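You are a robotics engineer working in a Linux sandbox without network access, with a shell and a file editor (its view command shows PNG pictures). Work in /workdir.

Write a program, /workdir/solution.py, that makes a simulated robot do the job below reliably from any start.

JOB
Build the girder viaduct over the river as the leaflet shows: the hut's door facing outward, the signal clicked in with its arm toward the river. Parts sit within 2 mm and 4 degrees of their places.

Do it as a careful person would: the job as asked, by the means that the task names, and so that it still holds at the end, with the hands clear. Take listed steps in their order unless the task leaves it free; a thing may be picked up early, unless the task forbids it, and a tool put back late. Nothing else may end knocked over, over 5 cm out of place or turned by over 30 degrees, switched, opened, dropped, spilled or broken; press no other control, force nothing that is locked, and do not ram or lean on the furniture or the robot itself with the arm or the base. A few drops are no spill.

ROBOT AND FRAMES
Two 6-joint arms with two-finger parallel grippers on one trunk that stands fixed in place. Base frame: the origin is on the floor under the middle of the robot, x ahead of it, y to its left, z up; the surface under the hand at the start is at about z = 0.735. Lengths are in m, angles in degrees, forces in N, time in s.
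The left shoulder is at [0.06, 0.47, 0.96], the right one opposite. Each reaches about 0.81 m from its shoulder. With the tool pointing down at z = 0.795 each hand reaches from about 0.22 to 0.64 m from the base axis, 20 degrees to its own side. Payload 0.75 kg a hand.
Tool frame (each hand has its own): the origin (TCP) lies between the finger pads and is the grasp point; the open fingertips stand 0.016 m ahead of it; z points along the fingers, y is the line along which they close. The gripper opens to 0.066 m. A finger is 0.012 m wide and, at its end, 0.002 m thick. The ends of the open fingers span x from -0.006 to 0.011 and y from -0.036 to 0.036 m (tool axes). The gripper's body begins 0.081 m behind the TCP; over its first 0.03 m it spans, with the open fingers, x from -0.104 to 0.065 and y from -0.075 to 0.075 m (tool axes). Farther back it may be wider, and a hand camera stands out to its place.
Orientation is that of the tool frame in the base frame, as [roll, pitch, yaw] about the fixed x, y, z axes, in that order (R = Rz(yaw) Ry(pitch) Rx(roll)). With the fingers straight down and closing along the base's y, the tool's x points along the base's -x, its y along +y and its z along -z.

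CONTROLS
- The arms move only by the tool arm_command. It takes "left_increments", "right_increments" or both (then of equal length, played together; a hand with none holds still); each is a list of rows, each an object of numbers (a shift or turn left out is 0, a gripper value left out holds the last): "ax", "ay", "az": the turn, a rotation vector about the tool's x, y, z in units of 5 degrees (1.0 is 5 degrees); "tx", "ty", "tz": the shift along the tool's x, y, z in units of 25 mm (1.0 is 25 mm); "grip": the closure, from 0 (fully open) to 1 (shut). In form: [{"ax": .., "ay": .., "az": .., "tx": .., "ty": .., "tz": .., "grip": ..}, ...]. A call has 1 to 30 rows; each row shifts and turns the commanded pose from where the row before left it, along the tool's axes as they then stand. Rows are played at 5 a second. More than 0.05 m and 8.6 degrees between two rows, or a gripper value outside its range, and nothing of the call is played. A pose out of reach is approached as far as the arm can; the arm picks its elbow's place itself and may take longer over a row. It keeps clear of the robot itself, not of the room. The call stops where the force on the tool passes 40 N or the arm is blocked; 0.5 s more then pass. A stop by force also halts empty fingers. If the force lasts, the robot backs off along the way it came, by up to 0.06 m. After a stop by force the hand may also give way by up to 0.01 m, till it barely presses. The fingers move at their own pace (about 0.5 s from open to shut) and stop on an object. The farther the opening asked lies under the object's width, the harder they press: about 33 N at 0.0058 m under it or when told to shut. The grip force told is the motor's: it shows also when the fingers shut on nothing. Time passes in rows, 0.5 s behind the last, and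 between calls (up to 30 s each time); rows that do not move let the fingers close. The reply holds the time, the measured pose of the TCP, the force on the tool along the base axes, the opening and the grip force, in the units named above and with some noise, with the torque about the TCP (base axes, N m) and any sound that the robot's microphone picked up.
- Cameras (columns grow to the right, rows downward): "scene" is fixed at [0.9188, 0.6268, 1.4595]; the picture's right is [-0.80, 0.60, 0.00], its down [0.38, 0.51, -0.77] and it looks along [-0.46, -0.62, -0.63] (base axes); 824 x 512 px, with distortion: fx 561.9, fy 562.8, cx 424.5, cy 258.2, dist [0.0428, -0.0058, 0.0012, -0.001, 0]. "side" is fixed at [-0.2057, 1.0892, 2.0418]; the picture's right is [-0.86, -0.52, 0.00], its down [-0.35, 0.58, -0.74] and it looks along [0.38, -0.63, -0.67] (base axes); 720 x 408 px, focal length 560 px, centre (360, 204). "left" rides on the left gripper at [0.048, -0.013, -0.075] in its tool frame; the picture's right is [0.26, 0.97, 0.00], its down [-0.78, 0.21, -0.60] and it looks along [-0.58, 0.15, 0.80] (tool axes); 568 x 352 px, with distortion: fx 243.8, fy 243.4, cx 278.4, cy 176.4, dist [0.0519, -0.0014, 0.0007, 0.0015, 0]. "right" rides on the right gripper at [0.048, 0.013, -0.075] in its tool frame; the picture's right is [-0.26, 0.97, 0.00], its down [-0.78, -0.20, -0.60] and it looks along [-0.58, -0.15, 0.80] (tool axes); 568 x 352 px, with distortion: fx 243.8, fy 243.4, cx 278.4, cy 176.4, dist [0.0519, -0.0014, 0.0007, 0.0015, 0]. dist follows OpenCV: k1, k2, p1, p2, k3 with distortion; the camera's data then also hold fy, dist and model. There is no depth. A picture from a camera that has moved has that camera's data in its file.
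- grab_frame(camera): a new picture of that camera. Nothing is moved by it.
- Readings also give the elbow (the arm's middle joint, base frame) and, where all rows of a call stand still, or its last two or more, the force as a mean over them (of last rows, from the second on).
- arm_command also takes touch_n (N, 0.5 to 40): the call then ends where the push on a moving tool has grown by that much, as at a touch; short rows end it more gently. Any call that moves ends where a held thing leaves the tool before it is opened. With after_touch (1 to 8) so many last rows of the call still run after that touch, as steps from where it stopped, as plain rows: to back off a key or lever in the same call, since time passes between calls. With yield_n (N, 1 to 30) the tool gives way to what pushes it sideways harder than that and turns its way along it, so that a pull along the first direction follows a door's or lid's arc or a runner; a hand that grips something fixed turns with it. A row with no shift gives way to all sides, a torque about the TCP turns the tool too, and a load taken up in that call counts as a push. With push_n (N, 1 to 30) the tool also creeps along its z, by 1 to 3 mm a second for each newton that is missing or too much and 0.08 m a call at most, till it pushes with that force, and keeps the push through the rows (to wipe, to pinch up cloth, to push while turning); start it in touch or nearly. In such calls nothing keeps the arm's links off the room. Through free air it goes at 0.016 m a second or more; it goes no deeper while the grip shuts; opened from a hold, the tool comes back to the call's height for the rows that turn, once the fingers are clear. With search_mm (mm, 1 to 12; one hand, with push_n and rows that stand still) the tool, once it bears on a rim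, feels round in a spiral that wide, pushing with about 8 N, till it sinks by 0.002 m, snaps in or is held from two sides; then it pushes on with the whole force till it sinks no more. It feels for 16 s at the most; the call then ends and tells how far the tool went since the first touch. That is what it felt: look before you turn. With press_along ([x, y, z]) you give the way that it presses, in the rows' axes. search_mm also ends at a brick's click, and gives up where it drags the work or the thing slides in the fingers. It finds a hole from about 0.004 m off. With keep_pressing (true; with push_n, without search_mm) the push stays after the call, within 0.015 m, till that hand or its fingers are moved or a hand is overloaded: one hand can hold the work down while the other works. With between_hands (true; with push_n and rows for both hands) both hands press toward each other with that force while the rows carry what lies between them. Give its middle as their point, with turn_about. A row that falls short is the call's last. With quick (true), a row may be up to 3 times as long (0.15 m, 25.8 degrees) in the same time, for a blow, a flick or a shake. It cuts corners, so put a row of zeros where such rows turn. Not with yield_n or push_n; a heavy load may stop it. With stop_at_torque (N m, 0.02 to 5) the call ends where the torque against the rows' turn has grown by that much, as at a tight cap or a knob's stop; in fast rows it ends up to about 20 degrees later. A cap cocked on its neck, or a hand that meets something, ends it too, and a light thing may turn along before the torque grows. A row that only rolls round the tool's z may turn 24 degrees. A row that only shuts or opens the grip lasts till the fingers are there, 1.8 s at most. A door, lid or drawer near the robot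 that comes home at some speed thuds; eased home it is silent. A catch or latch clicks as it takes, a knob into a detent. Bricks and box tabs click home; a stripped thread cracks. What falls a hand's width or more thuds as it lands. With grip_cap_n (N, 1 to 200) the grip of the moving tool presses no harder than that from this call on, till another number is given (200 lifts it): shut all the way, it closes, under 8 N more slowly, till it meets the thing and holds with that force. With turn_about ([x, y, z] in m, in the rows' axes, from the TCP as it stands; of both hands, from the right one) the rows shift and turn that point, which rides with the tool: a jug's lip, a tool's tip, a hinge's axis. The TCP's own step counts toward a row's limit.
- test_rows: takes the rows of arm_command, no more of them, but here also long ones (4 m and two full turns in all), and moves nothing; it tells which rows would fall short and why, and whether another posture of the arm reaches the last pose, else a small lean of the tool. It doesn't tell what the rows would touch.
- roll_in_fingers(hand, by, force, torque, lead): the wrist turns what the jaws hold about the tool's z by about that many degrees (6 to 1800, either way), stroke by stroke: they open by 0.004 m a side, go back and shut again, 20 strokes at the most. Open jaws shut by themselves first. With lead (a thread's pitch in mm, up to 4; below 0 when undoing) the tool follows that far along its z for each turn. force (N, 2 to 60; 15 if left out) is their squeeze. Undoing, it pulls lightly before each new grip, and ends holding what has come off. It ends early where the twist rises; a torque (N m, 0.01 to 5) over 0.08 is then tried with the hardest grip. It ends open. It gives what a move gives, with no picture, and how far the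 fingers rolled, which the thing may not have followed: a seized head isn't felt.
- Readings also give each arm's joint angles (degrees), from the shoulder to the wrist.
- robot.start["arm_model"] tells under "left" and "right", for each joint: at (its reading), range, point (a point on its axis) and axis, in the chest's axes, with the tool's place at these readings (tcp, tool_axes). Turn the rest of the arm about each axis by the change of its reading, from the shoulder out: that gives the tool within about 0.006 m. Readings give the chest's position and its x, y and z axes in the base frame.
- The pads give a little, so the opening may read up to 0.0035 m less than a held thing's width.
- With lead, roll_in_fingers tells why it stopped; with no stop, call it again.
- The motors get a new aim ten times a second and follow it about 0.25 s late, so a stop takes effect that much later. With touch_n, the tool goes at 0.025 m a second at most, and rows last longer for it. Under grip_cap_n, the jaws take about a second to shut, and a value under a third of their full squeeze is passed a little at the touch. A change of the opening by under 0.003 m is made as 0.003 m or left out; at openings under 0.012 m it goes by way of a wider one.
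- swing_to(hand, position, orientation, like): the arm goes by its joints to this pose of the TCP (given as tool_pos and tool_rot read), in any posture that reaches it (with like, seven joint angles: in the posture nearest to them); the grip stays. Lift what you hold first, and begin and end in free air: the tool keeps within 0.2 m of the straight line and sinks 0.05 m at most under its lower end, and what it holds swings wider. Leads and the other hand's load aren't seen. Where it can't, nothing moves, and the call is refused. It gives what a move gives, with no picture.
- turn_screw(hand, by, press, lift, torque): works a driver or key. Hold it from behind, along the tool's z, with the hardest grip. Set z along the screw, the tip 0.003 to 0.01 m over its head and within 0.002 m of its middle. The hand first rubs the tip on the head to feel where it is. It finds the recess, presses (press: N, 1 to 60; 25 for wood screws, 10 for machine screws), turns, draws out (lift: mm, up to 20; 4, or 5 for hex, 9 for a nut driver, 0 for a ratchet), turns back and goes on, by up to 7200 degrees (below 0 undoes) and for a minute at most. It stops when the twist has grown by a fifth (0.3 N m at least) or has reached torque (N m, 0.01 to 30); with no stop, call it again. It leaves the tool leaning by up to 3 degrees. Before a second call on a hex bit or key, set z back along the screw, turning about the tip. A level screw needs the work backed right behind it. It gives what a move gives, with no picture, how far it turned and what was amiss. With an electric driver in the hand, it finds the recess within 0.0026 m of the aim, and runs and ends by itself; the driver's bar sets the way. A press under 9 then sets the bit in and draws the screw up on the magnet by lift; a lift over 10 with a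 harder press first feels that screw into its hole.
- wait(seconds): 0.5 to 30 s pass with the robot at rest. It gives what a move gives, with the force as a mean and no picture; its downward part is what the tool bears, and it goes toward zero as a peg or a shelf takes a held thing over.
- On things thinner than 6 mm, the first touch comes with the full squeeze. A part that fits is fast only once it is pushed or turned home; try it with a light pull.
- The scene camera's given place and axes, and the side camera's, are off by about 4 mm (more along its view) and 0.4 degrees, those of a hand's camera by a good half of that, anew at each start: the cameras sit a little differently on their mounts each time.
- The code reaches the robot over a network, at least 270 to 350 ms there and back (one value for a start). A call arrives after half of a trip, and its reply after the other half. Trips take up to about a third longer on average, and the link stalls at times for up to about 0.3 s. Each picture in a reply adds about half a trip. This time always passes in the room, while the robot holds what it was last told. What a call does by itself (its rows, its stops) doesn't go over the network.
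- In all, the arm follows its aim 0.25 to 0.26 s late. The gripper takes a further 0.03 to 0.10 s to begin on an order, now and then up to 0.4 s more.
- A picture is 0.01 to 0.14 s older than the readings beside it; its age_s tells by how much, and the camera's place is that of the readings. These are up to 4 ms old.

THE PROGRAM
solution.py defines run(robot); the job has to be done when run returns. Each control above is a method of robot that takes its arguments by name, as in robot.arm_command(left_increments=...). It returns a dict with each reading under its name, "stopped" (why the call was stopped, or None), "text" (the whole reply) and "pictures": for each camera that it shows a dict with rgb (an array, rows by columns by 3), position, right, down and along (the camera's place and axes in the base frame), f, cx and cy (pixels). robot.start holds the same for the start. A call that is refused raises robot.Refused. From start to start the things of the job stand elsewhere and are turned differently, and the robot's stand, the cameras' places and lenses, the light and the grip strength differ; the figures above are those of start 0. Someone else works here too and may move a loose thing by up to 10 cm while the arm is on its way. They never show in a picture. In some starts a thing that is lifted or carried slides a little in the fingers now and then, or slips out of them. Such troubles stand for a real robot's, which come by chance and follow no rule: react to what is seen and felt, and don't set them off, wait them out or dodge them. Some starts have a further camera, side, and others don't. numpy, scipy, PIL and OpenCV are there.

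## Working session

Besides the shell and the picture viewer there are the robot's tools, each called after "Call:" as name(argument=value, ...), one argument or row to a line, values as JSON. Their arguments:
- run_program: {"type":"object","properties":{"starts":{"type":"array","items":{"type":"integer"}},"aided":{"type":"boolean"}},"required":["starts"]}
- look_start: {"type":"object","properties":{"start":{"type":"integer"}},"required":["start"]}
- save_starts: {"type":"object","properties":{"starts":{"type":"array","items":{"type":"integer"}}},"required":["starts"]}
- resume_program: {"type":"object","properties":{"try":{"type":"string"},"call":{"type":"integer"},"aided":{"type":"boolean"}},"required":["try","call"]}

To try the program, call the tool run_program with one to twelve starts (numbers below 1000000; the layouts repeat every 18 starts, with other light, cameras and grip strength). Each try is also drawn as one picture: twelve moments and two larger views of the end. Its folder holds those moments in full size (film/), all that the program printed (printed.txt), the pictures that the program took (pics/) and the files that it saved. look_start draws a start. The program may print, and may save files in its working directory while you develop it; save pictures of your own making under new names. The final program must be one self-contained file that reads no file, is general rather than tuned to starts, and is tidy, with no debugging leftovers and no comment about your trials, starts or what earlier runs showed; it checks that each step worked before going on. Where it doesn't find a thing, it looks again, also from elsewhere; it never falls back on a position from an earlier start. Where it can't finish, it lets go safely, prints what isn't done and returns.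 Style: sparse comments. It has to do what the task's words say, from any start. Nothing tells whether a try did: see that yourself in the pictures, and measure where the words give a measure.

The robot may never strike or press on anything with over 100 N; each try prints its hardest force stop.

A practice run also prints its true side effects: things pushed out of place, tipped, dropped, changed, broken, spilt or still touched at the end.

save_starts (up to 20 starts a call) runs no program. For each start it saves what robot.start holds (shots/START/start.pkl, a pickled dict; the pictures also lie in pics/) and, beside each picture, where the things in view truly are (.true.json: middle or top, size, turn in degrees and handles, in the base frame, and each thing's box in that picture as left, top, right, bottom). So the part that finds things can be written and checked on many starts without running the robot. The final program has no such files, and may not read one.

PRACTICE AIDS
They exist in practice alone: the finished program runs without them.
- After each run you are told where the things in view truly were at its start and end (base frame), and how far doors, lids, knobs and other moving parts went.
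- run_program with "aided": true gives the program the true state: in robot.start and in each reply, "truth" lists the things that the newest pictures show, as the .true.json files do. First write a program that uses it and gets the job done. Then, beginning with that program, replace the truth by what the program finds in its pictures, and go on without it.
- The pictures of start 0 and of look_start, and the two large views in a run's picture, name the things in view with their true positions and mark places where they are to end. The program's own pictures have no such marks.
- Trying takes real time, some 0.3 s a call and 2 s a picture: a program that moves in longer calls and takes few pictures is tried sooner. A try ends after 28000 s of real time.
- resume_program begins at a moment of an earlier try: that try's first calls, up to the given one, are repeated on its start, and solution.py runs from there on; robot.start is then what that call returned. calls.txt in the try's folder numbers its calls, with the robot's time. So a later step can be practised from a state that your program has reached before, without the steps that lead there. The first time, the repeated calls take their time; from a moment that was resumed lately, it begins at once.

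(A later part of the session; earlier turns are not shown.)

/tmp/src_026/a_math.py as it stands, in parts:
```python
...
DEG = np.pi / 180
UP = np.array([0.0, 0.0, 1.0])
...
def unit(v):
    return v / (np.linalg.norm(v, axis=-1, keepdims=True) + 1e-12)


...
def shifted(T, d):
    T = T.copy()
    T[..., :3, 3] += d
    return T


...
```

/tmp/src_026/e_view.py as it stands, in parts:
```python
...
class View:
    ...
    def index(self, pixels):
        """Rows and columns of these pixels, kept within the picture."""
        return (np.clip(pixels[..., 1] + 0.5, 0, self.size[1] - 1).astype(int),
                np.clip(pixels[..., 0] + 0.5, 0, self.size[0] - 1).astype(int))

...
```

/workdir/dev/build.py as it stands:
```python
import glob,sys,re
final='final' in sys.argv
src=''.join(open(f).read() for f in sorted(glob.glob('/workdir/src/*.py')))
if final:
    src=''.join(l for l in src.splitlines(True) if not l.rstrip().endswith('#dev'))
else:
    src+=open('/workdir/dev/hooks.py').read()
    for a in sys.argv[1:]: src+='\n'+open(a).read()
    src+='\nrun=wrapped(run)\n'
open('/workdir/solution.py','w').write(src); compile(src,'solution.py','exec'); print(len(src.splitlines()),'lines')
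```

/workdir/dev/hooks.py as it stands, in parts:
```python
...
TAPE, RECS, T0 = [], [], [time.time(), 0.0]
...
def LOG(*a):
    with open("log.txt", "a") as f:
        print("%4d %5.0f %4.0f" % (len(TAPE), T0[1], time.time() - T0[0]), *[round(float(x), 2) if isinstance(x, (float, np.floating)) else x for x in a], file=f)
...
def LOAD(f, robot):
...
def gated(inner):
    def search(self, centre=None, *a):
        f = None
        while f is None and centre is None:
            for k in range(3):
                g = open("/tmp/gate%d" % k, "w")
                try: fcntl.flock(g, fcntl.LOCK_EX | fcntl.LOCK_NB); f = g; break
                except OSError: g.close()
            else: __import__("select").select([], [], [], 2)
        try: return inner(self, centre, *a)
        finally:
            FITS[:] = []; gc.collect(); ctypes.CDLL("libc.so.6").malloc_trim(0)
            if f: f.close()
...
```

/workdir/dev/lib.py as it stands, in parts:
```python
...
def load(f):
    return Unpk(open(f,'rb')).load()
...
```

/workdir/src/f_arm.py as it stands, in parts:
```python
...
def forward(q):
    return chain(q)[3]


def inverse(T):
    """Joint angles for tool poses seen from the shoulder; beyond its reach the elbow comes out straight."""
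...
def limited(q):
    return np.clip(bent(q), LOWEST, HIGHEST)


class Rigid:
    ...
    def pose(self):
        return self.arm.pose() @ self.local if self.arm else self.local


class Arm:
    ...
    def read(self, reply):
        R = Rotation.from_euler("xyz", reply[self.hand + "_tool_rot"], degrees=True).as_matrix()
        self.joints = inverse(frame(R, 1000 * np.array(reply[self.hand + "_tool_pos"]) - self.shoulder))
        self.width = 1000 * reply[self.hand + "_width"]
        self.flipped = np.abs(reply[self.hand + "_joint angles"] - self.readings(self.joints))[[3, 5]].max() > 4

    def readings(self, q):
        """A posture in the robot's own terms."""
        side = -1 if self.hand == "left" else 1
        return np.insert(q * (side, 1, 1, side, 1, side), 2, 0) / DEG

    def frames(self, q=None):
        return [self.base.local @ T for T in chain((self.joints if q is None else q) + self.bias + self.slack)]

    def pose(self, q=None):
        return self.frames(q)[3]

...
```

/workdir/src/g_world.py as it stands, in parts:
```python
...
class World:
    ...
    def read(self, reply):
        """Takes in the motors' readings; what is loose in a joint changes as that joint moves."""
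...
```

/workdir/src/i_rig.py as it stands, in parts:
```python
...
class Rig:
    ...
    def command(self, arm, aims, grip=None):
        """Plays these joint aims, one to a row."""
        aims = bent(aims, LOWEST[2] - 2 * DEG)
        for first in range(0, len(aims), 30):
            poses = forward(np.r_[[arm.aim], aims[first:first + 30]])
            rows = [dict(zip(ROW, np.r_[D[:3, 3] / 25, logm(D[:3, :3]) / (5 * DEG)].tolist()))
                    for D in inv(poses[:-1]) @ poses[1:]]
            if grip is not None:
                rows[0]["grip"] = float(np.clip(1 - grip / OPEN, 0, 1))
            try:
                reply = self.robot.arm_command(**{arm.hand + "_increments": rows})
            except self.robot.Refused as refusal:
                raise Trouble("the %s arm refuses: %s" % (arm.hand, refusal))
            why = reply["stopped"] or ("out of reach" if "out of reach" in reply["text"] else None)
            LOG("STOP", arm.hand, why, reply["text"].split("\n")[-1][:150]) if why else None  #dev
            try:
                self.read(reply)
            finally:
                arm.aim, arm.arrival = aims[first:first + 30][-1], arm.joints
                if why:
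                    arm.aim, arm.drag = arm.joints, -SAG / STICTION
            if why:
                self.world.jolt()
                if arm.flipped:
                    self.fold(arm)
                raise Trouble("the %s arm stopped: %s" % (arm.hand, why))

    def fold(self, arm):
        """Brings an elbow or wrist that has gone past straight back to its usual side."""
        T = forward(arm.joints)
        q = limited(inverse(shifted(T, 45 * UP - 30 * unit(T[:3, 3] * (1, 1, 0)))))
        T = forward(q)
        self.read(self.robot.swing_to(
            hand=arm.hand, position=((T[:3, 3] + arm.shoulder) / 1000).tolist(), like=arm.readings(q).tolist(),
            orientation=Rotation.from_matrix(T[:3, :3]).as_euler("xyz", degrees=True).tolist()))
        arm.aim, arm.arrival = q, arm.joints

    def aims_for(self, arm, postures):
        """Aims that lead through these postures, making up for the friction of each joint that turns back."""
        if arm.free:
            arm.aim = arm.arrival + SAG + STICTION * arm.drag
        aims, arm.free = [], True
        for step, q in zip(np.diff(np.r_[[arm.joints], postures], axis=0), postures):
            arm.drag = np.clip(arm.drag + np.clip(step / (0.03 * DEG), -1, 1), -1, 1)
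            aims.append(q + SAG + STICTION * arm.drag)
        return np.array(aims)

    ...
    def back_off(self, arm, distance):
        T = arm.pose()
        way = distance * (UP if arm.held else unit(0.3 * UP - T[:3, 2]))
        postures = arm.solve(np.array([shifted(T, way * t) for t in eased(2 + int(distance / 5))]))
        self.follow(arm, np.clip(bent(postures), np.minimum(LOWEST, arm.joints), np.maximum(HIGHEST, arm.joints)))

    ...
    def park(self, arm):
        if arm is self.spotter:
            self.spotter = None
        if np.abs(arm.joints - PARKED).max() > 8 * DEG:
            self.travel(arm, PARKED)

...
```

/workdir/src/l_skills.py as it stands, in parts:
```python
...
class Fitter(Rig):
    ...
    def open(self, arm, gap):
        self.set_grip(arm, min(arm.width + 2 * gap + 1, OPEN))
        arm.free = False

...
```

```bash
cd /workdir && cat runs/029_start36/log.txt | cut -c1-250
```

```text
   2  1563    6 Traceback (most recent call last):
  File "solution.py", line 2553, in run
    try: inner(Proxy(robot))
         ~~~~~^^^^^^^^^^^^^^
  File "solution.py", line 2597, in run
    r = robot.swing_to(hand=arm.hand, position=((T[:3, 3] + arm.shoulder) / 1000).tolist(), like=arm.readings(q).tolist(),
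        orientation=Rotation.from_matrix(T[:3, :3]).as_euler("xyz", degrees=True).tolist())
  File "solution.py", line 2531, in call
    t = time.time(); r = f(**k); t = time.time() - t; T0[1] = r.get("clock", T0[1])
                         ~^^^^^
    return self._answer()
           ~~~~~~~~~~~~^^
Refused: it found no way there; nothing moved

   2  1563    6 end, MB 163 cpu 2.1 {'arm_command': 5}
```

```bash
cd /workdir && grep -n "STOP\|TROUBLE" runs/026_start48/log.txt | head -5 | cut -c1-200; cat > exp/e22.py <<'EOF'
def run(robot):
    b = LOAD("026_start48/s9", robot); w = b.world
    b.read(robot.start)
    for arm in b.arms.values():
        arm.aim = arm.arrival = arm.joints
        LOG(robot.start[arm.hand + "_joint angles"], arm.readings(arm.joints), arm.flipped, arm.pose()[:3, 3])
        if not arm.flipped: continue
        for n in range(3):
            try: b.back_off(arm, 30) if n < 2 else b.park(arm)
            except Trouble as t: LOG("TROUBLE", t)
            r = TAPE[-1][2]; LOG(TAPE[-1][0], r[arm.hand + "_joint angles"], arm.readings(arm.joints), arm.flipped, r["stopped"], arm.pose()[:3, 3])
EOF
python dev/build.py exp/e22.py
```

```text
341: 562  1221 1705 TROUBLE the short girder has turned in the fingers
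343: 564  1236 1733 STOP left stopped in row 6 (left hand): the force on the tool passed its limit at 40 N (the readings are from after the stop); the commanded pose is now the measured one stopped in
344: 564  1236 1733 TROUBLE the left arm stopped: stopped in row 6 (left hand): the force on the tool passed its limit at 40 N (the readings are from after the stop); the commanded pose is now the mea
346: 565  1243 1752 STOP left out of reach stops so far: 1, the hardest at 40 N
347: 565  1243 1752 TROUBLE the left arm stopped: out of reach
2602 lines
```

Call:
resume_program(
  try="026_start48",
  call=565,
)

```text
start 48: the program ran to its end; ended at 1251 s after 4 calls; force stops 1, the hardest at 40 N; side effects: via girder11 is still touched; picture: runs/030_start48/film.png
truly, at the start (base frame, m): tall pier middle [0.362, 0.467, 0.78], turned -170.0 degrees; low pier middle [0.365, 0.345, 0.772], turned 24.0 degrees; abutment middle [0.585, -0.14, 0.78], turned 90.0 degrees; abutment middle [0.647, -0.247, 0.78], turned -13.0 degrees; long girder middle [0.395, 0.1, 0.757], turned -90.0 degrees; short girder middle [0.438, 0.435, 0.757], turned 157.0 degrees; short girder middle [0.4, -0.116, 0.757], turned -27.0 degrees; long girder middle [0.363, 0.19, 0.757], turned -80.0 degrees; short girder middle [0.443, 0.24, 0.757], turned -90.0 degrees; short girder middle [0.368, -0.014, 0.757], turned 81.0 degrees; long track deck middle [0.58, 0.493, 0.747], turned -180.0 degrees; short track deck middle [0.384, -0.181, 0.75], turned -7.0 degrees; short track deck middle [0.423, -0.262, 0.75], turned 5.0 degrees; brick hut middle [0.671, 0.367, 0.765], turned -75.0 degrees; semaphore signal middle [0.49, 0.348, 0.798], turned -90.0 degrees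; river scene middle [0.555, 0.1, 0.766], turned -90.0 degrees
truly, at the end (base frame, m): tall pier middle [0.555, 0.162, 0.784], turned -90.0 degrees; low pier middle [0.555, 0.038, 0.792], turned -90.0 degrees; abutment middle [0.555, -0.058, 0.81], turned -90.0 degrees; abutment middle [0.555, 0.258, 0.81], turned 90.0 degrees; long girder middle [0.569, 0.1, 0.827], turned -90.0 degrees; short girder middle [0.569, 0.208, 0.827], turned 90.0 degrees; short girder middle [0.569, -0.008, 0.827], turned 90.0 degrees; long girder middle [0.541, 0.1, 0.827], turned 90.0 degrees; short girder middle [0.541, 0.208, 0.827], turned 90.0 degrees; short girder middle [0.509, 0.025, 0.967], turned 89.0 degrees; long track deck middle [0.58, 0.493, 0.747], turned 180.0 degrees; short track deck middle [0.384, -0.181, 0.75], turned -7.0 degrees; short track deck middle [0.423, -0.262, 0.75], turned 5.0 degrees; brick hut middle [0.671, 0.367, 0.765], turned -76.0 degrees; semaphore signal middle [0.49, 0.347, 0.798], turned -90.0 degrees; river scene middle [0.555, 0.1, 0.766], turned -90.0 degrees
```

```bash
cd /workdir && cat runs/030_start48/log.txt | cut -c1-250
```

```text
   0     0    0 [41.5, 70.2, 0.0, 3.8, 10.1, 82.9, -49.2] [ 41.5  62.3   0.   19.6  10.4  75.  -50.6] True [538.2   1.8 910.6]
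   1  1245    2 arm_command [41.4, 67.3, 0.0, 4.6, 9.9, 85.6, -49.2] [ 41.5  60.2   0.   18.7  10.1  78.6 -50.4] True None [532.5   7.7 935.8]
   2  1248    5 arm_command [40.9, 64.6, 0.0, 4.5, 10.0, 88.6, -48.4] [ 40.9  57.7   0.   18.4  10.2  81.8 -49.6] True None [529.5  17.5 963.4]
   3  1249    6 STOP left out of reach stops so far: 1, the hardest at 40 N
   4  1250    7 TROUBLE the left arm stopped: out of reach
   4  1250    7 swing_to [40.8, 62.7, 0.0, 3.4, 10.2, 97.0, -47.6] [ 40.8  54.4   0.   20.   10.1  88.8 -49.1] True None [509.6  35.5 981.3]
   4  1250    7 [-1.1, -25.8, 0.0, 100.2, 0.6, 80.2, -0.6] [ -1.2 -25.8   0.  100.2   0.6  80.3  -0.6] False [ 359.3 -478.3 1155.1]
   4  1250    7 end, MB 162 cpu 2.67 {'arm_command': 5, 'swing_to': 1}
```

```bash
cd /workdir && python - <<'EOF'
import pickle
st,T=pickle.load(open('runs/030_start48/tape.pkl','rb'))
for n,k,r in T[2:]:
    print(n, {a:(b if a[-10:]!='increments' else len(b)) for a,b in k.items()}); print(r['left_joint angles'], r['left_tool_pos'], r['left_tool_rot'], r['stopped']); print([l[:400] for l in r['text'].split('\n') if not l.startswith(('left_','right_','chest'))])
print([ (j['range']) for j in pickle.load(open('shots/0/start.pkl','rb'))['arm_model']['left']['joints']] if 'joints' in pickle.load(open('shots/0/start.pkl','rb'))['arm_model']['left'] else pickle.load(open('shots/0/start.pkl','rb'))['arm_model']['left']['range'])
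EOF
```

```text
arm_command {'left_increments': 30}
[40.9, 64.5, 0.0, 4.5, 10.0, 88.6, -48.4] [0.5295, 0.0169, 0.9606] [169.1, 22.0, 86.8] None
['clock: 1248.9', 'left hand out of reach, approached as far as the arm can: row 1 (row 1: joint 3 at its end (1 is at the shoulder); short by 0.003 m and 1.0 degrees)', "left joints allow a turn about the tool's z of: [120.0, -220.0]", 'stops so far: 1, the hardest at 40 N']
swing_to {'hand': 'left', 'position': [0.5079130438049044, 0.03773274639194347, 1.0056000000000007], 'like': [40.734773268543194, 43.94318958454461, 0.0, 35.852751826293265, 10.392714279481028, 78.06214465933547, -50.500972144556236], 'orientation': [169.10000000000002, 21.999999999999993, 86.8]}
[40.8, 62.7, 0.0, 3.4, 10.2, 97.0, -47.6] [0.5101, 0.0351, 0.9782] [173.5, 18.5, 87.8] None
['clock: 1250.5', 'stops so far: 1, the hardest at 40 N']
[[-175.0, 175.0], [-104.0, 70.0], [0.0, 0.0], [2.0, 178.0], [-175.0, 175.0], [-105.0, 126.0], [-175.0, 175.0]]
```

```bash
cd /workdir && cat > /tmp/e6.py <<'EOF'
import sys
sys.path.insert(0,"dev"); from ed import sub
sub("i_rig.py","shifted(T, 45 * UP - 30 * unit(T[:3, 3] * (1, 1, 0)))","shifted(T, 110 * UP - 130 * unit(T[:3, 3] * (1, 1, 0)))")
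EOF
python /tmp/e6.py; sed -i 's/range(3):/range(4):/' exp/e22.py; python dev/build.py exp/e22.py
```

```text
2602 lines
```

Call:
resume_program(
  try="026_start48",
  call=565,
)

```text
start 48: the program ran to its end; ended at 1260 s after 6 calls; force stops 0; side effects: via girder11 is still touched; picture: runs/031_start48/film.png
truly, at the start (base frame, m): tall pier middle [0.362, 0.467, 0.78], turned -170.0 degrees; low pier middle [0.365, 0.345, 0.772], turned 24.0 degrees; abutment middle [0.585, -0.14, 0.78], turned 90.0 degrees; abutment middle [0.647, -0.247, 0.78], turned -13.0 degrees; long girder middle [0.395, 0.1, 0.757], turned -90.0 degrees; short girder middle [0.438, 0.435, 0.757], turned 157.0 degrees; short girder middle [0.4, -0.116, 0.757], turned -27.0 degrees; long girder middle [0.363, 0.19, 0.757], turned -80.0 degrees; short girder middle [0.443, 0.24, 0.757], turned -90.0 degrees; short girder middle [0.368, -0.014, 0.757], turned 81.0 degrees; long track deck middle [0.58, 0.493, 0.747], turned -180.0 degrees; short track deck middle [0.384, -0.181, 0.75], turned -7.0 degrees; short track deck middle [0.423, -0.262, 0.75], turned 5.0 degrees; brick hut middle [0.671, 0.367, 0.765], turned -75.0 degrees; semaphore signal middle [0.49, 0.348, 0.798], turned -90.0 degrees; river scene middle [0.555, 0.1, 0.766], turned -90.0 degrees
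truly, at the end (base frame, m): tall pier middle [0.555, 0.162, 0.784], turned -90.0 degrees; low pier middle [0.555, 0.038, 0.792], turned -90.0 degrees; abutment middle [0.555, -0.058, 0.81], turned -90.0 degrees; abutment middle [0.555, 0.258, 0.81], turned 90.0 degrees; long girder middle [0.569, 0.1, 0.827], turned -90.0 degrees; short girder middle [0.569, 0.208, 0.827], turned 90.0 degrees; short girder middle [0.569, -0.008, 0.827], turned 90.0 degrees; long girder middle [0.541, 0.1, 0.827], turned 90.0 degrees; short girder middle [0.541, 0.208, 0.827], turned 90.0 degrees; short girder middle [0.369, 0.521, 1.362], turned 176.0 degrees; long track deck middle [0.58, 0.493, 0.747], turned 180.0 degrees; short track deck middle [0.384, -0.181, 0.75], turned -7.0 degrees; short track deck middle [0.423, -0.262, 0.75], turned 5.0 degrees; brick hut middle [0.671, 0.367, 0.765], turned -76.0 degrees; semaphore signal middle [0.49, 0.347, 0.798], turned -90.0 degrees; green club t-shirt middle [0.483, -0.43, 0.765], its own corners (two of the hem, then the upper outer ends) [[0.406, -0.409, 0.737], [0.472, -0.459, 0.74], [0.471, -0.516, 0.736], [0.428, -0.341, 0.736]], the middle of its top edge [0.582, -0.455, 0.744], 18% lying open
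```

```bash
cd /workdir && cat runs/031_start48/log.txt | cut -c1-250
```

```text
   0     0    0 [41.5, 70.2, 0.0, 3.8, 10.1, 82.9, -49.2] [ 41.5  62.3   0.   19.6  10.4  75.  -50.6] True [538.2   1.8 910.6]
   1  1245    2 arm_command [41.4, 67.3, 0.0, 4.6, 9.9, 85.6, -49.2] [ 41.5  60.2   0.   18.7  10.1  78.6 -50.4] True None [532.5   7.7 935.8]
   2  1248    4 arm_command [40.9, 64.8, 0.0, 4.2, 10.0, 88.9, -48.4] [ 40.9  57.9   0.   18.1  10.2  82.  -49.7] True None [529.1  17.8 962. ]
   3  1249    5 STOP left out of reach stops so far: 1, the hardest at 40 N
   4  1251    7 TROUBLE the left arm stopped: out of reach
   4  1251    7 swing_to [40.5, 58.3, 0.0, 3.4, 10.4, 102.4, -47.3] [ 40.5  50.2   0.   19.6  10.2  94.4 -48.7] True None [ 495.4   51.3 1023.6]
   5  1258   15 STOP left stopped in row 30 (left hand): the arm was blocked; the commanded pose is now the measured one stopped in row 30 (left hand): the arm was blocked; the commanded pose is now the measured one
   6  1260   16 TROUBLE the left arm stopped: stopped in row 30 (left hand): the arm was blocked; the commanded pose is now the measured one
   6  1260   16 swing_to [-28.2, 4.0, 0.0, 20.2, 33.5, 123.6, -1.3] [-28.3   3.8   0.   20.5  33.5 123.5  -1.3] False None [ 351.8  521.1 1372. ]
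   6  1260   16 [-1.1, -25.8, 0.0, 100.2, 0.6, 80.2, -0.6] [ -1.2 -25.9   0.  100.3   0.7  80.1  -0.6] False [ 359.3 -478.3 1155. ]
   6  1260   16 end, MB 162 cpu 2.91 {'arm_command': 12, 'swing_to': 3}
```

```bash
cd /workdir && cat > /tmp/e7.py <<'EOF'
import sys
sys.path.insert(0,"dev"); from ed import sub
sub("i_rig.py",'''        """Brings an elbow or wrist that has gone past straight back to its usual side."""
        T = forward(arm.joints)
        q = limited(inverse(shifted(T, 110 * UP - 130 * unit(T[:3, 3] * (1, 1, 0)))))
''','''        """Brings back an elbow that has gone past straight, by a high pose that the wrist alone cannot make."""
        q = arm.joints * (1, 0, 0, 0, 0, 1) + np.array([0, 0, 60, 0, 118, 0]) * DEG
''')
sub("f_arm.py","[[3, 5]].max() > 4","[3] > 4")
EOF
python /tmp/e7.py; python dev/build.py exp/e22.py
```

```text
2601 lines
```

Call:
resume_program(
  try="026_start48",
  call=565,
)

```text
start 48: the program ran to its end; ended at 1260 s after 6 calls; force stops 0; side effects: via girder11 is still touched; picture: runs/032_start48/film.png
truly, at the start (base frame, m): tall pier middle [0.362, 0.467, 0.78], turned -170.0 degrees; low pier middle [0.365, 0.345, 0.772], turned 24.0 degrees; abutment middle [0.585, -0.14, 0.78], turned 90.0 degrees; abutment middle [0.647, -0.247, 0.78], turned -13.0 degrees; long girder middle [0.395, 0.1, 0.757], turned -90.0 degrees; short girder middle [0.438, 0.435, 0.757], turned 157.0 degrees; short girder middle [0.4, -0.116, 0.757], turned -27.0 degrees; long girder middle [0.363, 0.19, 0.757], turned -80.0 degrees; short girder middle [0.443, 0.24, 0.757], turned -90.0 degrees; short girder middle [0.368, -0.014, 0.757], turned 81.0 degrees; long track deck middle [0.58,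 0.493, 0.747], turned -180.0 degrees; short track deck middle [0.384, -0.181, 0.75], turned -7.0 degrees; short track deck middle [0.423, -0.262, 0.75], turned 5.0 degrees; brick hut middle [0.671, 0.367, 0.765], turned -75.0 degrees; semaphore signal middle [0.49, 0.348, 0.798], turned -90.0 degrees; river scene middle [0.555, 0.1, 0.766], turned -90.0 degrees
truly, at the end (base frame, m): tall pier middle [0.555, 0.162, 0.784], turned -90.0 degrees; low pier middle [0.555, 0.038, 0.792], turned -90.0 degrees; abutment middle [0.555, -0.058, 0.81], turned -90.0 degrees; abutment middle [0.555, 0.258, 0.81], turned 90.0 degrees; long girder middle [0.569, 0.1, 0.827], turned -90.0 degrees; short girder middle [0.569, 0.208, 0.827], turned 90.0 degrees; short girder middle [0.569, -0.008, 0.827], turned 90.0 degrees; long girder middle [0.541, 0.1, 0.827], turned 90.0 degrees; short girder middle [0.541, 0.208, 0.827], turned 90.0 degrees; short girder middle [0.323, 0.686, 1.179], turned -171.0 degrees; long track deck middle [0.58, 0.493, 0.747], turned 180.0 degrees; short track deck middle [0.384, -0.181, 0.75], turned -7.0 degrees; short track deck middle [0.423, -0.262, 0.75], turned 5.0 degrees; brick hut middle [0.671, 0.367, 0.765], turned -76.0 degrees; semaphore signal middle [0.49, 0.347, 0.798], turned -90.0 degrees; green club t-shirt middle [0.483, -0.43, 0.765], its own corners (two of the hem, then the upper outer ends) [[0.406, -0.409, 0.737], [0.472, -0.459, 0.74], [0.471, -0.516, 0.736], [0.428, -0.341, 0.736]], the middle of its top edge [0.582, -0.455, 0.744], 18% lying open
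```

```bash
cd /workdir && cat runs/032_start48/log.txt | cut -c1-250
```

```text
   0     0    0 [41.5, 70.2, 0.0, 3.8, 10.1, 82.9, -49.2] [ 41.5  62.3   0.   19.6  10.4  75.  -50.6] True [538.2   1.8 910.6]
   1  1245    2 arm_command [41.4, 67.3, 0.0, 4.6, 9.9, 85.6, -49.2] [ 41.5  60.2   0.   18.7  10.1  78.6 -50.4] True None [532.5   7.7 935.8]
   2  1248    4 arm_command [40.9, 64.6, 0.0, 4.5, 10.0, 88.6, -48.4] [ 40.9  57.7   0.   18.4  10.2  81.8 -49.6] True None [529.5  17.5 963.4]
   3  1249    6 STOP left out of reach stops so far: 1, the hardest at 40 N
   4  1251    8 TROUBLE the left arm stopped: out of reach
   4  1251    8 swing_to [41.0, 41.6, 0.0, 3.1, 3.8, 125.7, -47.7] [ 41.   33.1   0.   20.1   3.5 117.1 -48.2] True None [ 419.2  141.7 1162.8]
   5  1257   14 STOP left stopped in row 25 (left hand): the arm was blocked; the commanded pose is now the measured one stopped in row 25 (left hand): the arm was blocked; the commanded pose is now the measured one
   6  1260   16 TROUBLE the left arm stopped: stopped in row 25 (left hand): the arm was blocked; the commanded pose is now the measured one
   6  1260   16 swing_to [-40.3, 1.3, 0.0, 59.9, -0.2, 118.2, -28.4] [-40.4   1.2   0.   60.1  -0.1 118.1 -28.3] False None [ 315.5  681.3 1202.8]
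   6  1260   16 [-1.1, -25.8, 0.0, 100.2, 0.6, 80.2, -0.6] [ -1.2 -25.9   0.  100.3   0.7  80.1  -0.6] False [ 359.3 -478.3 1155. ]
   6  1260   16 end, MB 162 cpu 2.69 {'arm_command': 11, 'swing_to': 4}
```

```bash
cd /workdir && python - <<'EOF'
import re
s=open('src/i_rig.py').read()
a=s.index('    def fold(self, arm):'); b=s.index('    def aims_for')
s=s[:a]+'''    def fold(self, arm):
        """Brings back an elbow that has gone past straight, by high poses that a stretched arm cannot make."""
        for shoulder, elbow in ((0, 60), (-25, 100), (-45, 120)):
            q = arm.joints * (1, 0, 0, 0, 0, 1) + np.array([0, shoulder, elbow, 0, 110, 0]) * DEG
            T = forward(q)
            self.read(self.robot.swing_to(
                hand=arm.hand, position=((T[:3, 3] + arm.shoulder) / 1000).tolist(), like=arm.readings(q).tolist(),
                orientation=Rotation.from_matrix(T[:3, :3]).as_euler("xyz", degrees=True).tolist()))
            LOG("fold", TAPE[-1][2][arm.hand + "_joint angles"])  #dev
            arm.aim = arm.arrival = arm.joints
            if not arm.flipped:
                break

'''+s[b:]
open('src/i_rig.py','w').write(s)
EOF
python dev/build.py exp/e22.py
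```

```text
2605 lines
```

Call:
resume_program(
  try="026_start48",
  call=565,
)

```text
start 48: the program ran to its end; ended at 1263 s after 8 calls; force stops 0; side effects: via girder11 is still touched; picture: runs/033_start48/film.png
truly, at the start (base frame, m): tall pier middle [0.362, 0.467, 0.78], turned -170.0 degrees; low pier middle [0.365, 0.345, 0.772], turned 24.0 degrees; abutment middle [0.585, -0.14, 0.78], turned 90.0 degrees; abutment middle [0.647, -0.247, 0.78], turned -13.0 degrees; long girder middle [0.395, 0.1, 0.757], turned -90.0 degrees; short girder middle [0.438, 0.435, 0.757], turned 157.0 degrees; short girder middle [0.4, -0.116, 0.757], turned -27.0 degrees; long girder middle [0.363, 0.19, 0.757], turned -80.0 degrees; short girder middle [0.443, 0.24, 0.757], turned -90.0 degrees; short girder middle [0.368, -0.014, 0.757], turned 81.0 degrees; long track deck middle [0.58, 0.493, 0.747], turned -180.0 degrees; short track deck middle [0.384, -0.181, 0.75], turned -7.0 degrees; short track deck middle [0.423, -0.262, 0.75], turned 5.0 degrees; brick hut middle [0.671, 0.367, 0.765], turned -75.0 degrees; semaphore signal middle [0.49, 0.348, 0.798], turned -90.0 degrees; river scene middle [0.555, 0.1, 0.766], turned -90.0 degrees
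truly, at the end (base frame, m): tall pier middle [0.555, 0.162, 0.784], turned -90.0 degrees; low pier middle [0.555, 0.038, 0.792], turned -90.0 degrees; abutment middle [0.555, -0.058, 0.81], turned -90.0 degrees; abutment middle [0.555, 0.258, 0.81], turned 90.0 degrees; long girder middle [0.569, 0.1, 0.827], turned -90.0 degrees; short girder middle [0.569, 0.208, 0.827], turned 90.0 degrees; short girder middle [0.569, -0.008, 0.827], turned 90.0 degrees; long girder middle [0.541, 0.1, 0.827], turned 90.0 degrees; short girder middle [0.541, 0.208, 0.827], turned 90.0 degrees; short girder middle [0.037, 0.836, 1.184], turned -162.0 degrees; long track deck middle [0.58, 0.493, 0.747], turned 180.0 degrees; short track deck middle [0.384, -0.181, 0.75], turned -7.0 degrees; short track deck middle [0.423, -0.262, 0.75], turned 5.0 degrees; brick hut middle [0.671, 0.367, 0.765], turned -76.0 degrees; semaphore signal middle [0.49, 0.347, 0.798], turned -90.0 degrees; green club t-shirt middle [0.483, -0.43, 0.765], its own corners (two of the hem, then the upper outer ends) [[0.406, -0.409, 0.737], [0.472, -0.459, 0.74], [0.471, -0.516, 0.736], [0.428, -0.341, 0.736]], the middle of its top edge [0.582, -0.455, 0.744], 18% lying open
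```

```bash
cd /workdir && cat runs/033_start48/log.txt | cut -c1-250
```

```text
   0     0    0 [41.5, 70.2, 0.0, 3.8, 10.1, 82.9, -49.2] [ 41.5  62.3   0.   19.6  10.4  75.  -50.6] True [538.2   1.8 910.6]
   1  1245    2 arm_command [41.4, 67.3, 0.0, 4.6, 9.9, 85.6, -49.2] [ 41.5  60.2   0.   18.7  10.1  78.6 -50.4] True None [532.5   7.7 935.8]
   2  1248    4 arm_command [40.9, 64.6, 0.0, 4.5, 10.0, 88.6, -48.4] [ 40.9  57.7   0.   18.4  10.2  81.8 -49.6] True None [529.5  17.5 963.4]
   3  1249    6 STOP left out of reach stops so far: 1, the hardest at 40 N
   4  1251    8 fold [41.0, 38.7, 0.0, 3.0, 2.8, 125.7, -48.1]
   5  1253   10 fold [41.0, 38.7, 0.0, 3.0, 2.7, 125.7, -48.1]
   6  1254   12 fold [41.0, 38.7, 0.0, 3.0, 2.7, 125.7, -48.1]
   6  1254   12 TROUBLE the left arm stopped: out of reach
   6  1254   12 swing_to [41.0, 38.7, 0.0, 3.0, 2.7, 125.7, -48.1] [ 41.   30.    0.   20.5   2.5 116.9 -48.5] True None [ 412.8  151.1 1187.4]
   7  1260   18 STOP left stopped in row 24 (left hand): the arm was blocked; the commanded pose is now the measured one stopped in row 24 (left hand): the arm was blocked; the commanded pose is now the measured one
   8  1262   20 fold [-96.0, 1.3, 0.0, 59.9, 0.1, 110.3, -81.1]
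   8  1262   20 TROUBLE the left arm stopped: stopped in row 24 (left hand): the arm was blocked; the commanded pose is now the measured one
   8  1262   20 swing_to [-96.0, 1.3, 0.0, 59.9, 0.1, 110.3, -81.1] [-96.1   1.2   0.   60.    0.2 110.2 -81.1] False None [  28.2  827.2 1203.2]
   8  1262   20 [-1.1, -25.8, 0.0, 100.2, 0.6, 80.2, -0.6] [ -1.2 -25.9   0.  100.2   0.7  80.2  -0.6] False [ 359.3 -478.3 1155.1]
   8  1262   20 end, MB 162 cpu 2.93 {'arm_command': 11, 'swing_to': 8}
```

```bash
cd /workdir && python - <<'EOF'
import sys
sys.path.insert(0,"dev"); from ed import sub
s=open('src/i_rig.py').read()
a=s.index('    def fold(self, arm):'); b=s.index('    def aims_for')
open('src/i_rig.py','w').write(s[:a]+s[b:])
sub("i_rig.py","""                if arm.flipped:
                    self.fold(arm)
""","")
s=open('src/f_arm.py').read()
a=s.index('        self.flipped ='); b=s.index('    def frames(')
open('src/f_arm.py','w').write(s[:a]+'\n'+s[b:])
EOF
sed -n 78,100p src/f_arm.py; sed -n '/^ 513/,/^ 565/p' runs/026_start48/log.txt | grep -v "look \(left\|right\)" | cut -c1-170; cat src/j_find.py
```

```text
        self.bias, self.slack = np.zeros((2, 6))
        self.slot = self.held = self.gripped = None
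        self.free = True  # not pressed off its aim by a touch
        self.dip = 0  # how far it is about to go down, which the other arm has to allow for
        self.read(start)
        self.aim = self.arrival = self.joints  # arrival: as the last move ended, before the joints crept on
        self.drag = np.zeros(6)  # the friction that each joint has taken up, from -1 to 1
        self.camera = Rigid(inv(self.pose()) @ given_pose(start["pictures"][hand]), self)

    def read(self, reply):
        R = Rotation.from_euler("xyz", reply[self.hand + "_tool_rot"], degrees=True).as_matrix()
        self.joints = inverse(frame(R, 1000 * np.array(reply[self.hand + "_tool_pos"]) - self.shoulder))
        self.width = 1000 * reply[self.hand + "_width"]

    def frames(self, q=None):
        return [self.base.local @ T for T in chain((self.joints if q is None else q) + self.bias + self.slack)]

    def pose(self, q=None):
        return self.frames(q)[3]

    def solve(self, T):
        return inverse(inv(self.base.local) @ T) - self.bias - self.slack

 513  1105 1589    verified short girder 1
 513  1105 1589    misfit 0.4 -0.1 0.0 -0.1 -0.5 0.0
 513  1105 1589 dumped s9
 513  1105 1589 suspect signal None 3
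 521  1131 1610 PLAN [9] short girder  l w8 c[11, 0, 11] > lean 4 tilt 40 lee 11 elb 48 gap 7 cost 5.1
 532  1162 1631 shut 6.8 8 [ 0.5 -0.2 -0.2] 36.0
 535  1165 1636 PLAN [9] short girder  l w7 c[11, 0, 11] > lean 4 tilt 40 lee 10 elb 47 gap 7 cost 4.7
 539  1176 1646    top 5.3 -1.2 38.2 -0.5 -0.0 -0.0
 540  1177 1647        34.5 6.1 -1.9 37.8 -0.8 -0.5 -0.2
 541  1178 1650        31.5 5.0 -2.2 30.1 -1.2 -0.4 -0.2
 542  1179 1652        28.5 5.2 -0.9 24.4 -1.3 -0.4 0.1
 543  1181 1655        20.5 4.7 0.5 14.9 -1.2 -0.1 0.9
 548  1189 1667    top 6.1 -1.6 40.3 -5.7 0.1 -0.8
 549  1194 1671    top 4.3 3.3 53.4 -0.8 -0.9 0.3
 550  1198 1674    top 1.6 2.9 39.5 -0.1 -0.2 -0.2
 551  1199 1675        34.5 1.9 2.1 34.6 -0.2 -0.1 -0.1
 552  1200 1676        31.5 2.6 1.4 31.1 -0.3 -0.1 -0.1
 553  1201 1677        28.5 2.5 1.5 28.8 -0.2 -0.0 -0.0
 554  1202 1679        20.5 3.0 1.3 22.9 -0.1 0.0 0.0
 557  1206 1688        11.5 3.8 0.1 8.2 -1.9 -0.3 -0.2
 558  1207 1690        8.5 1.5 0.5 8.6 -1.9 -0.4 0.0
 559  1208 1692        6 1.5 0.4 8.7 -2.1 -0.6 0.2
 562  1221 1705 TROUBLE the short girder has turned in the fingers
 562  1221 1721 PLAN [9] short girder  l w7 c[12, 0, 10] > lean 12 tilt 29 lee 11 elb 44 gap 7 cost 22.2
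 564  1236 1733 STOP left stopped in row 6 (left hand): the force on the tool passed its limit at 40 N (the readings are from after the stop); the commanded pose is now t
 564  1236 1733 TROUBLE the left arm stopped: stopped in row 6 (left hand): the force on the tool passed its limit at 40 N (the readings are from after the stop); the com
 564  1236 1745 PLAN [9] short girder  l w7 c[12, 0, 10] > r w8 c[-22, 0, 11] > l w8 c[22, 0, 11] > lean 8 tilt 31 lee 13 elb 49 gap 7 cost 28.3
 565  1243 1752 STOP left out of reach stops so far: 1, the hardest at 40 N


# ---------------------------------------------------------------- finding the river scene

def grid(xs, ys, z):
    return np.stack(np.broadcast_arrays(xs[:, None], ys[None, :], z), -1).astype(float)


def river_guesses(view, cell=6):
    """Level poses at which a picture shows the river scene's pattern of grass and water."""
    span = np.arange(-35, 36) * cell
    xs, ys = np.arange(-100, 1200, cell), np.arange(-800, 800, cell)
    pixel, depth = view.project(grid(xs, ys, MAT + 25))
    shown = view.shows(pixel) & (depth > 50)
    tone = tone_of(view.colours(pixel))[..., 1:]
    tone = np.float32(np.clip(tone - np.median(tone[shown], 0), -0.6, 0.6) * shown[..., None])
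    plan = grid(span, span, 0.0)
    model = MODELS["river scene"]
    top = model.skin_normal[:, 2] > 0.5
    nearest = np.linalg.norm(plan[:, :, None, :2] - model.skin[top, :2], axis=-1).argmin(-1)
    margin = np.max(np.abs(plan[..., :2]) - model.high[:2], -1)
    pattern = TONES[np.where(margin < 0, model.skin_material[top][nearest], MATERIALS.index("mat"))][..., 1:]
    pattern = np.float32((pattern - pattern[margin < 24].mean(0)) * (margin < 24)[..., None])
    guesses = []
    for yaw in range(0, 360, 6):
        turned = cv2.warpAffine(pattern, cv2.getRotationMatrix2D((35, 35), yaw, 1), (71, 71))
        _, score, _, (j, i) = cv2.minMaxLoc(cv2.matchTemplate(tone, turned, cv2.TM_CCORR))
        guesses.append((score, frame(rot(2, yaw * DEG), (xs[i + 35], ys[j + 35], MAT))))
    scores = np.array([score for score, _ in guesses])
    peaks = np.nonzero((scores >= np.roll(scores, 1)) & (scores >= np.roll(scores, -1)))[0]
    return [guesses[k][1] for k in peaks[np.argsort(-scores[peaks])][:3]]


def lock_on_river(world, views):
    """Puts the river scene and its board where one of these pictures shows them best."""
    doubt = spread((25, 25, 0.3), (0.05, 0.05, 3))
    trials = []
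    for camera, view in views.items():
        for rank, guess in enumerate(river_guesses(view)):
            world.put(world.river, guess, doubt)
            trials.append(((world.track(view, camera, [world.river], np.inf) or 0) - 0.04 * rank, camera, guess))
    for share, camera, guess in sorted(trials, key=lambda t: -t[0])[:2]:
        world.put(world.river, guess, doubt)
        if (world.track(views[camera], camera, [world.river]) or 0) > 0.66:
            world.put(world.board, world.river.pose, spread((0.4, 0.4, 0.02), (0.01, 0.01, 0.15)), world.river)
            return True
    world.river.local = None
    return False


# ---------------------------------------------------------------- finding the parts

def likeness(tone, wanted, darker, lighter, slack):
    d = tone - wanted
    shade = np.maximum(np.maximum(d[..., 0] - lighter, -darker - d[..., 0]), 0)
    return np.exp(-0.5 * ((shade / 0.08) ** 2 + (d[..., 1] ** 2 + 0.6 * d[..., 2] ** 2) / slack ** 2))


class Clues:
    """Where a picture differs from what is known to be there, at half its size."""

    def __init__(self, world, view):
        self.view = view
        stage = self.stage = Stage(view, world.still_life() + view.arms)
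        pixels = grid(np.arange(0.5, view.size[1], 2), np.arange(0.5, view.size[0], 2), 0)[..., 1::-1]
        shape = pixels.shape[:2]
        depth, solid, side = stage.cast(pixels.reshape(-1, 2))
        material, expected = stage.material[solid].reshape(shape), stage.tones(solid, side).reshape(shape + (3,))
        tone = tone_of(cv2.resize(cv2.GaussianBlur(view.rgb, (0, 0), 0.7), shape[::-1], interpolation=cv2.INTER_AREA))
        rays = view.rays(pixels.reshape(-1, 2)) @ view.pose[:3, :3].T
        reach = (view.pose[2, 3] - TABLE) / np.maximum(-rays[:, 2], 1e-3)
        spot = apply(inv(world.board.pose), view.pose[:3, 3] + reach[:, None] * rays).reshape(shape + (3,))
        shown = view.shows(pixels)
        mat = (material == MATERIALS.index("mat")) & shown
        beyond = (material < 0) & ((np.abs(spot[..., 0]) > 750) | (spot[..., 1] < -232) | (spot[..., 1] > 450))
        table = (material < 0) & shown & ~beyond
        self.usable = mat.sum() > 500
        if not self.usable:
            return
        near = table & (np.abs(spot[..., 0]) < 520) & (spot[..., 1] > -215) & (spot[..., 1] < 330)
        cast = np.median(tone[mat], 0) - TONES[MATERIALS.index("mat")]
        tone -= cast
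        wooden = near & (tone[..., 1] > 0) & (tone[..., 2] < -0.05)
        expected[table] = np.median(tone[wooden], 0) if wooden.sum() > 50 else TONES[MATERIALS.index("table")]
        rough = np.sqrt(cv2.blur(cv2.Laplacian(tone[..., 0], cv2.CV_32F) ** 2, (3, 3)))
        smooth = np.exp(-(np.maximum(rough / np.median(rough[mat | wooden]) - 1.8, 0) / 1.5) ** 2)
        ground = (mat | table) * likeness(tone, expected, 0.6, 0.5, 0.04) * smooth + 1e-3
        light = cv2.GaussianBlur(ground * (tone - expected)[..., 0], (0, 0), 14) / cv2.GaussianBlur(ground, (0, 0), 14)
        tone[..., 0] -= np.clip(light, -0.6, 0.5)
        self.known = np.select([mat, table], [likeness(tone, expected, 0.22, 0.25, 0.028),
                                              likeness(tone, expected, 0.2, 0.2, 0.05) * (0.3 + 0.7 * smooth)],
                               likeness(tone, expected, 0.4, 0.4, 0.1))
        self.known[table & (view.rgb[view.index(pixels)].min(-1) > 200)] = 1
        blind = np.isin(material, [MATERIALS.index(name) for name in ("card", "finger")]) | beyond | ~shown
        self.blind = cv2.dilate(np.uint8(blind), np.ones((3, 3), np.uint8)) > 0
        self.depth = cv2.erode(np.float32(depth.reshape(shape)), np.ones((3, 3), np.uint8))
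        self.tone, self.maps = tone, {}

    def evidence(self, kind):
        """From -1 to 1: whether each pixel shows a part of this kind rather than what is known."""
        if kind not in self.maps:
            like = np.sqrt(np.max([likeness(self.tone, TONES[m], 0.95, 0.3, 0.045 + 0.2 * np.linalg.norm(TONES[m, 1:]))
                                   for m in np.unique(MODELS[kind].skin_material)], 0))
            self.maps[kind] = np.float16((1 - self.known) * (1.2 * like - 0.2) + self.known * (0.5 * like - 0.9))
        return self.maps[kind]

    def locate(self, points):
        """The place of each point in the maps, and the weight of the look at it: zero where it is hidden."""
        pixel, depth = self.view.project(points)
        rows, cols = self.view.index(pixel)
        at = np.int32(rows // 2 * self.depth.shape[1] + cols // 2)
        clear = (depth > 20) & (depth < self.depth.take(at) + 8) & ~self.blind.take(at)
        return at, clear * np.minimum(self.view.f / np.maximum(depth, 1), 1) ** 2


class Volume:
    """What several pictures tell about the space over a part of the table."""

    def __init__(self, clues, low, high, voxel=3.0):
        self.low, self.voxel = np.array(low, float), voxel
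        self.axes = [np.arange(a, b, voxel) for a, b in zip(low, high)]
        self.shape = np.array([len(axis) for axis in self.axes])
        self.filled, self.seen = np.zeros((2, self.shape.prod()), np.float32)
        self.looks = []
        for k in np.array_split(np.arange(len(self.seen), dtype=np.int32), 1 + len(self.seen) // 40000):
            points = np.stack([axis[i] for axis, i in zip(self.axes, np.unravel_index(k, self.shape))], -1)
            at, weight = map(np.array, zip(*(c.locate(points) for c in clues)))
            known = np.array([c.known.take(a) for c, a in zip(clues, at)])
            self.filled[k], self.seen[k] = (1 - 0.85 * known * (weight > 0)).prod(0), weight.sum(0)
            odd = (weight * known).sum(0) < 0.8 * self.seen[k]
            self.looks += [(c, k[use], a[use], np.float16(w[use])) for c, a, w in zip(clues, at, weight) for use in [odd & (w > 0)]]

    def evidence(self, kind):
        total = -0.7 * self.seen
        for c, k, at, weight in self.looks:
            total[k] += weight * (np.float32(c.evidence(kind).take(at)) + 0.7)
        return total / (self.seen + 0.05)

    def index(self, points):
        k = np.clip((points - self.low) / self.voxel + 0.5, 0, self.shape - 1).astype(np.int32)
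        return (k[..., 0] * self.shape[1] + k[..., 1]) * self.shape[2] + k[..., 2]

    def hunches(self, kind, spots, count):
        """For each way of lying, the poses over these spots at which such a part best fills what is unexplained."""
        model, evidence, crowd = MODELS[kind], self.evidence(kind), self.filled * (self.seen > 0)
        halo = model.skin + 7 * model.skin_normal
        halo = halo[depth_in(model.solids, halo) < -5]
        found = []
        for n, (rest, tipping) in enumerate(RESTS[kind]):
            inner, outer = apply(rest, model.skin[:70] - 1.5 * model.skin_normal[:70]), apply(rest, halo)
            outer = outer[outer[:, 2] > 2][:50]
            core = np.sort(inner[:, 2])[5:50:8, None] * UP
            first = evidence[self.index(spots[:, None] + core)].mean(1)
            likely = spots[np.argsort(-first)[:min(1200, (first > -0.15).sum())]]
            if not len(likely) or tipping < 6 * DEG and n != 1:
                continue
            step = min(15, 500 / model.radius)
            turns = rot(2, np.arange(0, 360 / (len(TWINS[kind]) if abs(rest[2, 2]) > 0.9 else 1), step) * DEG)
            score = np.array([evidence[self.index(likely[:, None] + inner @ R.T)].mean(1)
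                              - 0.6 * crowd[self.index(likely[:, None] + outer @ R.T)].mean(1) for R in turns])
            best = score.max(0)
            for _ in range(count + 2):
                k = best.argmax()
                if best[k] < -0.3:
                    break
                yaws = [score[:, k].argmax()]
                for other in np.argsort(-score[:, k]):
                    if score[other, k] > best[k] - 0.12 and all(abs(other - y) % (len(turns) - 1) * step > 40 for y in yaws):
                        yaws.append(other)
                found += [(score[y, k] - 0.03 * (n > 0), frame(turns[y], likely[k]) @ rest) for y in yaws[:4]]
                best[np.linalg.norm(likely - likely[k], axis=1) < 22] = -9
        return sorted(found, key=lambda f: -f[0])


def settled(kind, T, terrain):
    """This pose, lowered and tilted till the part lies on what is under it."""
    points, centre = apply(T, PART_STUDS[kind]), apply(T, FILLING[kind]).mean(0)
    points = points[points[:, 2] < points[:, 2].min() + 12]
    arm = points - centre
    lifts = np.c_[np.ones(len(arm)), arm[:, 1], -arm[:, 0]]
    best = linprog((1, 0, 0), -lifts, points[:, 2] - terrain.bare[terrain.cells(points)], bounds=[(-60, 60)] + 2 * [(-0.4, 0.4)])
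    if best.x is None:
        return T
    return nudged(T, carry(T[:3, 3] - centre) @ np.r_[0, 0, best.x, 0])


class Fit:
    """A part laid on the edges in the pictures that show it best, and how well they bear it out."""

    def __init__(self, kind, T, clues, terrain, rng):
        self.kind, self.pose, self.merit, self.support, self.colour = kind, T, -1e9, 0, 0
        model = MODELS[kind]
        skin = model.skin[:150] - model.skin_normal[:150]
        sights = sorted(clues, key=lambda c: -c.locate(apply(T, skin[:30]))[1].sum())[:4]
        points = apply(T, PART_STUDS[kind])
        ground = terrain.bare[terrain.cells(points)]
        cov = spread((3, 3, 0.5), (0.7, 0.7, 6))
        if np.ptp(ground) < 1 or abs(np.quantile(ground, 0.4) - MAT) < 0.5 and ground.max() < MAT + 7:
            T = shifted(T, (np.quantile(ground, 0.4) - points[:, 2].min()) * UP)
        else:
            T, cov = settled(kind, T, terrain), spread((3, 3, 2.5), (4, 4, 6))

        def edges():
            return [e for e in (Edges(Stage(c.view, [(model, T)], c.stage), model, T) for c in sights) if len(e)]

        groups = edges()
        if sum(map(len, groups)) < 20:
            return
        total = sweep(groups, T[:3, 3], cov, rng, 160)[0][0]
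        T = nudged(T, total)
        for reach, widths in ((4, (1.8, 1.3)), (2.5, (1, 0.8))):
            groups, d = [e.measure(reach) for e in edges()], np.zeros(6)
            for width in widths:
                fits = [(e.jacobian, *e.information(e.jacobian @ d, width)) for e in groups]
                H = np.linalg.inv(cov) + sum(J.T @ (J * weight[:, None]) for J, weight, _ in fits)
                d = np.linalg.solve(H, sum(J.T @ (weight * target) for J, weight, target in fits) - np.linalg.solve(cov, total))
            T, total = nudged(T, d), total + d
        mass = sum(e.contrast.sum() for e in groups)
        looks = [(c.evidence(kind).take(at), weight) for c in clues for at, weight in [c.locate(apply(T, skin))]]
        self.pose = T
        self.support = sum(e.match(e.jacobian @ d, 0.8)[0] @ e.contrast for e in groups) / (mass + 3)
        self.colour = sum(value @ weight for value, weight in looks) / (sum(weight.sum() for _, weight in looks) + 1)
        self.merit = (self.support - 0.45 + 0.25 * (self.colour - 0.3)) * np.sqrt(mass)

    def lookalikes(self):
        """Other poses that a picture could confuse with this one."""
        if "deck" in self.kind or "girder" in self.kind:
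            return [self.pose @ frame(None, (s * 8, 0, 0)) for s in SIDES]
        centre = apply(self.pose, FILLING[self.kind]).mean(0)
        turns = range(45, 360, 45) if self.kind == "signal" else (90, 180, 270)
        poses = [frame(R, centre - R @ centre) @ self.pose for R in rot(2, np.array(turns) * DEG)]
        if self.pose[2, 2] < 0.7:
            poses += [self.pose @ frame(rot(2, turn * DEG)) for turn in (90, 180, 270)]
        return poses

    def overlaps(self, other):
        pairs = ((self, other), (other, self))
        return np.linalg.norm((self.pose - other.pose)[:3, 3]) < 130 and any(
            (MODELS[a.kind].inside(apply(inv(a.pose) @ b.pose, FILLING[b.kind][:200])) >= 0).mean() > 0.15 for a, b in pairs)


def allot(fits, lost, found):
    """The best fits that do not overlap, one for each lost part at most."""
    chosen = {}
    for fit in sorted(fits, key=lambda f: -f.merit):
        body = next((b for b in lost if b.kind == fit.kind and b not in chosen), None)
        if body and fit.merit > 0 and not any(fit.overlaps(other) for other in found + list(chosen.values())):
            chosen[body] = fit
    return chosen


def find_parts(world, views, terrain, low, high, sure):
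    """Looks between these corners for the parts whose places are not known; puts those that it is sure of, and gives the others' best fits."""
    clues = [c for c in (Clues(world, view) for view in views) if c.usable]
    lost = [b for b in world.parts if b.local is None]
    found = [b for b in world.parts if b.local is not None]
    volume = Volume(clues, (*low, TABLE + 1.5), (*high, MAT + 100))
    spots = grid(np.arange(low[0], high[0], 4), np.arange(low[1], high[1], 4), 0).reshape(-1, 3)
    spots = spots[apply(inv(world.board.pose), spots)[:, 1] > -228]
    spots[:, 2] = cv2.erode(terrain.bare, np.ones((5, 5), np.uint8))[terrain.cells(spots)]
    fits = []
    for kind in dict.fromkeys(b.kind for b in lost):
        count = sum(b.kind == kind for b in lost)
        hunches = [T for _, T in volume.hunches(kind, spots, count)][:4 * count + (4 if len(lost) > 5 else 14)]
        if kind == "signal":
            hunches.append(world.board.pose @ frame(None, HOLDER))
        fits += [Fit(kind, T, clues, terrain, world.rng) for T in hunches]
    doubtful = list(allot(fits, lost, found).values())
    doubtful += [max(rivals, key=lambda f: f.merit) for kind in KIT for fit in doubtful if kind != fit.kind and kind[-4:] == fit.kind[-4:]
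                 for rivals in [[f for f in fits if f.kind == kind and f.overlaps(fit)]] if rivals]
    for fit in doubtful:
        fits += [Fit(fit.kind, T, clues, terrain, world.rng) for T in fit.lookalikes()]
    chosen = allot(fits, lost, found)
    FITS[:] = [fits, chosen]  #dev
    for body, fit in chosen.items():
        if fit.support > sure and fit.colour > 0:
            world.put(body, fit.pose, spread(0.8, 1.2), world.river)
    return [fit for body, fit in chosen.items() if body.local is None]


def strange_things(world, views):
    """A height map that takes any wide patch of the table which was not seen bare to be taken up by something."""
    points = grid(*(CORNER[k] + 4 * CELL * (np.arange(CELLS[k] // 4) + 0.5) for k in (0, 1)), TABLE + 1)
    bare, seen = np.zeros((2,) + points.shape[:2])
    for clue in (Clues(world, view) for view in views):
        if clue.usable:
            at, weight = clue.locate(points)
            bare += weight * clue.known.take(at)
            seen += weight
    local = apply(inv(world.board.pose), points)
    beside = (np.abs(local[..., 0]) > 385) & (local[..., 1] > -232)
    odd = np.uint8(beside & (bare < 0.3 * seen + 0.01))
    for body in world.parts:
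        if body.local is not None:
            odd[tuple(cell // 4 for cell in Terrain.cells(apply(body.pose, FILLING[body.kind])))] = 0
    odd = cv2.morphologyEx(odd, cv2.MORPH_OPEN, cv2.getStructuringElement(cv2.MORPH_ELLIPSE, (7, 7)))
    odd = cv2.morphologyEx(odd, cv2.MORPH_CLOSE, cv2.getStructuringElement(cv2.MORPH_ELLIPSE, (7, 7)))
    return np.kron(odd, np.ones((4, 4), np.float32)) * (TABLE + 75)
```

```bash
cd /workdir && sed -i 's/while f is None and centre is None:/while f is None:/' dev/hooks.py && python dev/build.py && rm -rf /tmp/src_034 && cp -r src /tmp/src_034 && cat dev/sum.sh; df -h /workdir | tail -1; du -sh runs; free -m | head -2
```

```text
2572 lines
#!/bin/bash
# compact summary of runs: dev/sum.sh 022
for d in /workdir/runs/$1*; do python - $d <<'P'
import sys,re
d=sys.argv[1]; out=[]
for l in open(d+'/log.txt'):
    p=l.split(None,3)
    if len(p)<4: continue
    t=p[3].strip()
    if t.startswith('IN '): out.append(''.join(x[0] for x in t.split('after')[0].split()[1:])+t.split('after')[1].split()[0])
    elif t.startswith(('TROUBLE','HEARD','suspect','end, MB')) or 'Error' in l: out.append('[%s %s]'%(p[0],t.replace('TROUBLE the ','!')[:70]) if not t.startswith('end') else '[%s calls, %s s, real %s, %s]'%(p[0],p[1],p[2],t[5:20]))
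    elif t.startswith('search') and 'missing []' not in t: out.append('[%s miss %s]'%(p[0],t.split('missing')[1][:60]))
print(d.split('/')[-1],' '.join(out)[:int(__import__('os').environ.get('W',900))])
P
done
/dev/vda        252G   15G   67G  18% /
13G	runs
               total        used        free      shared  buff/cache   available
Mem:            3984         375        3338          13         509        3609
```

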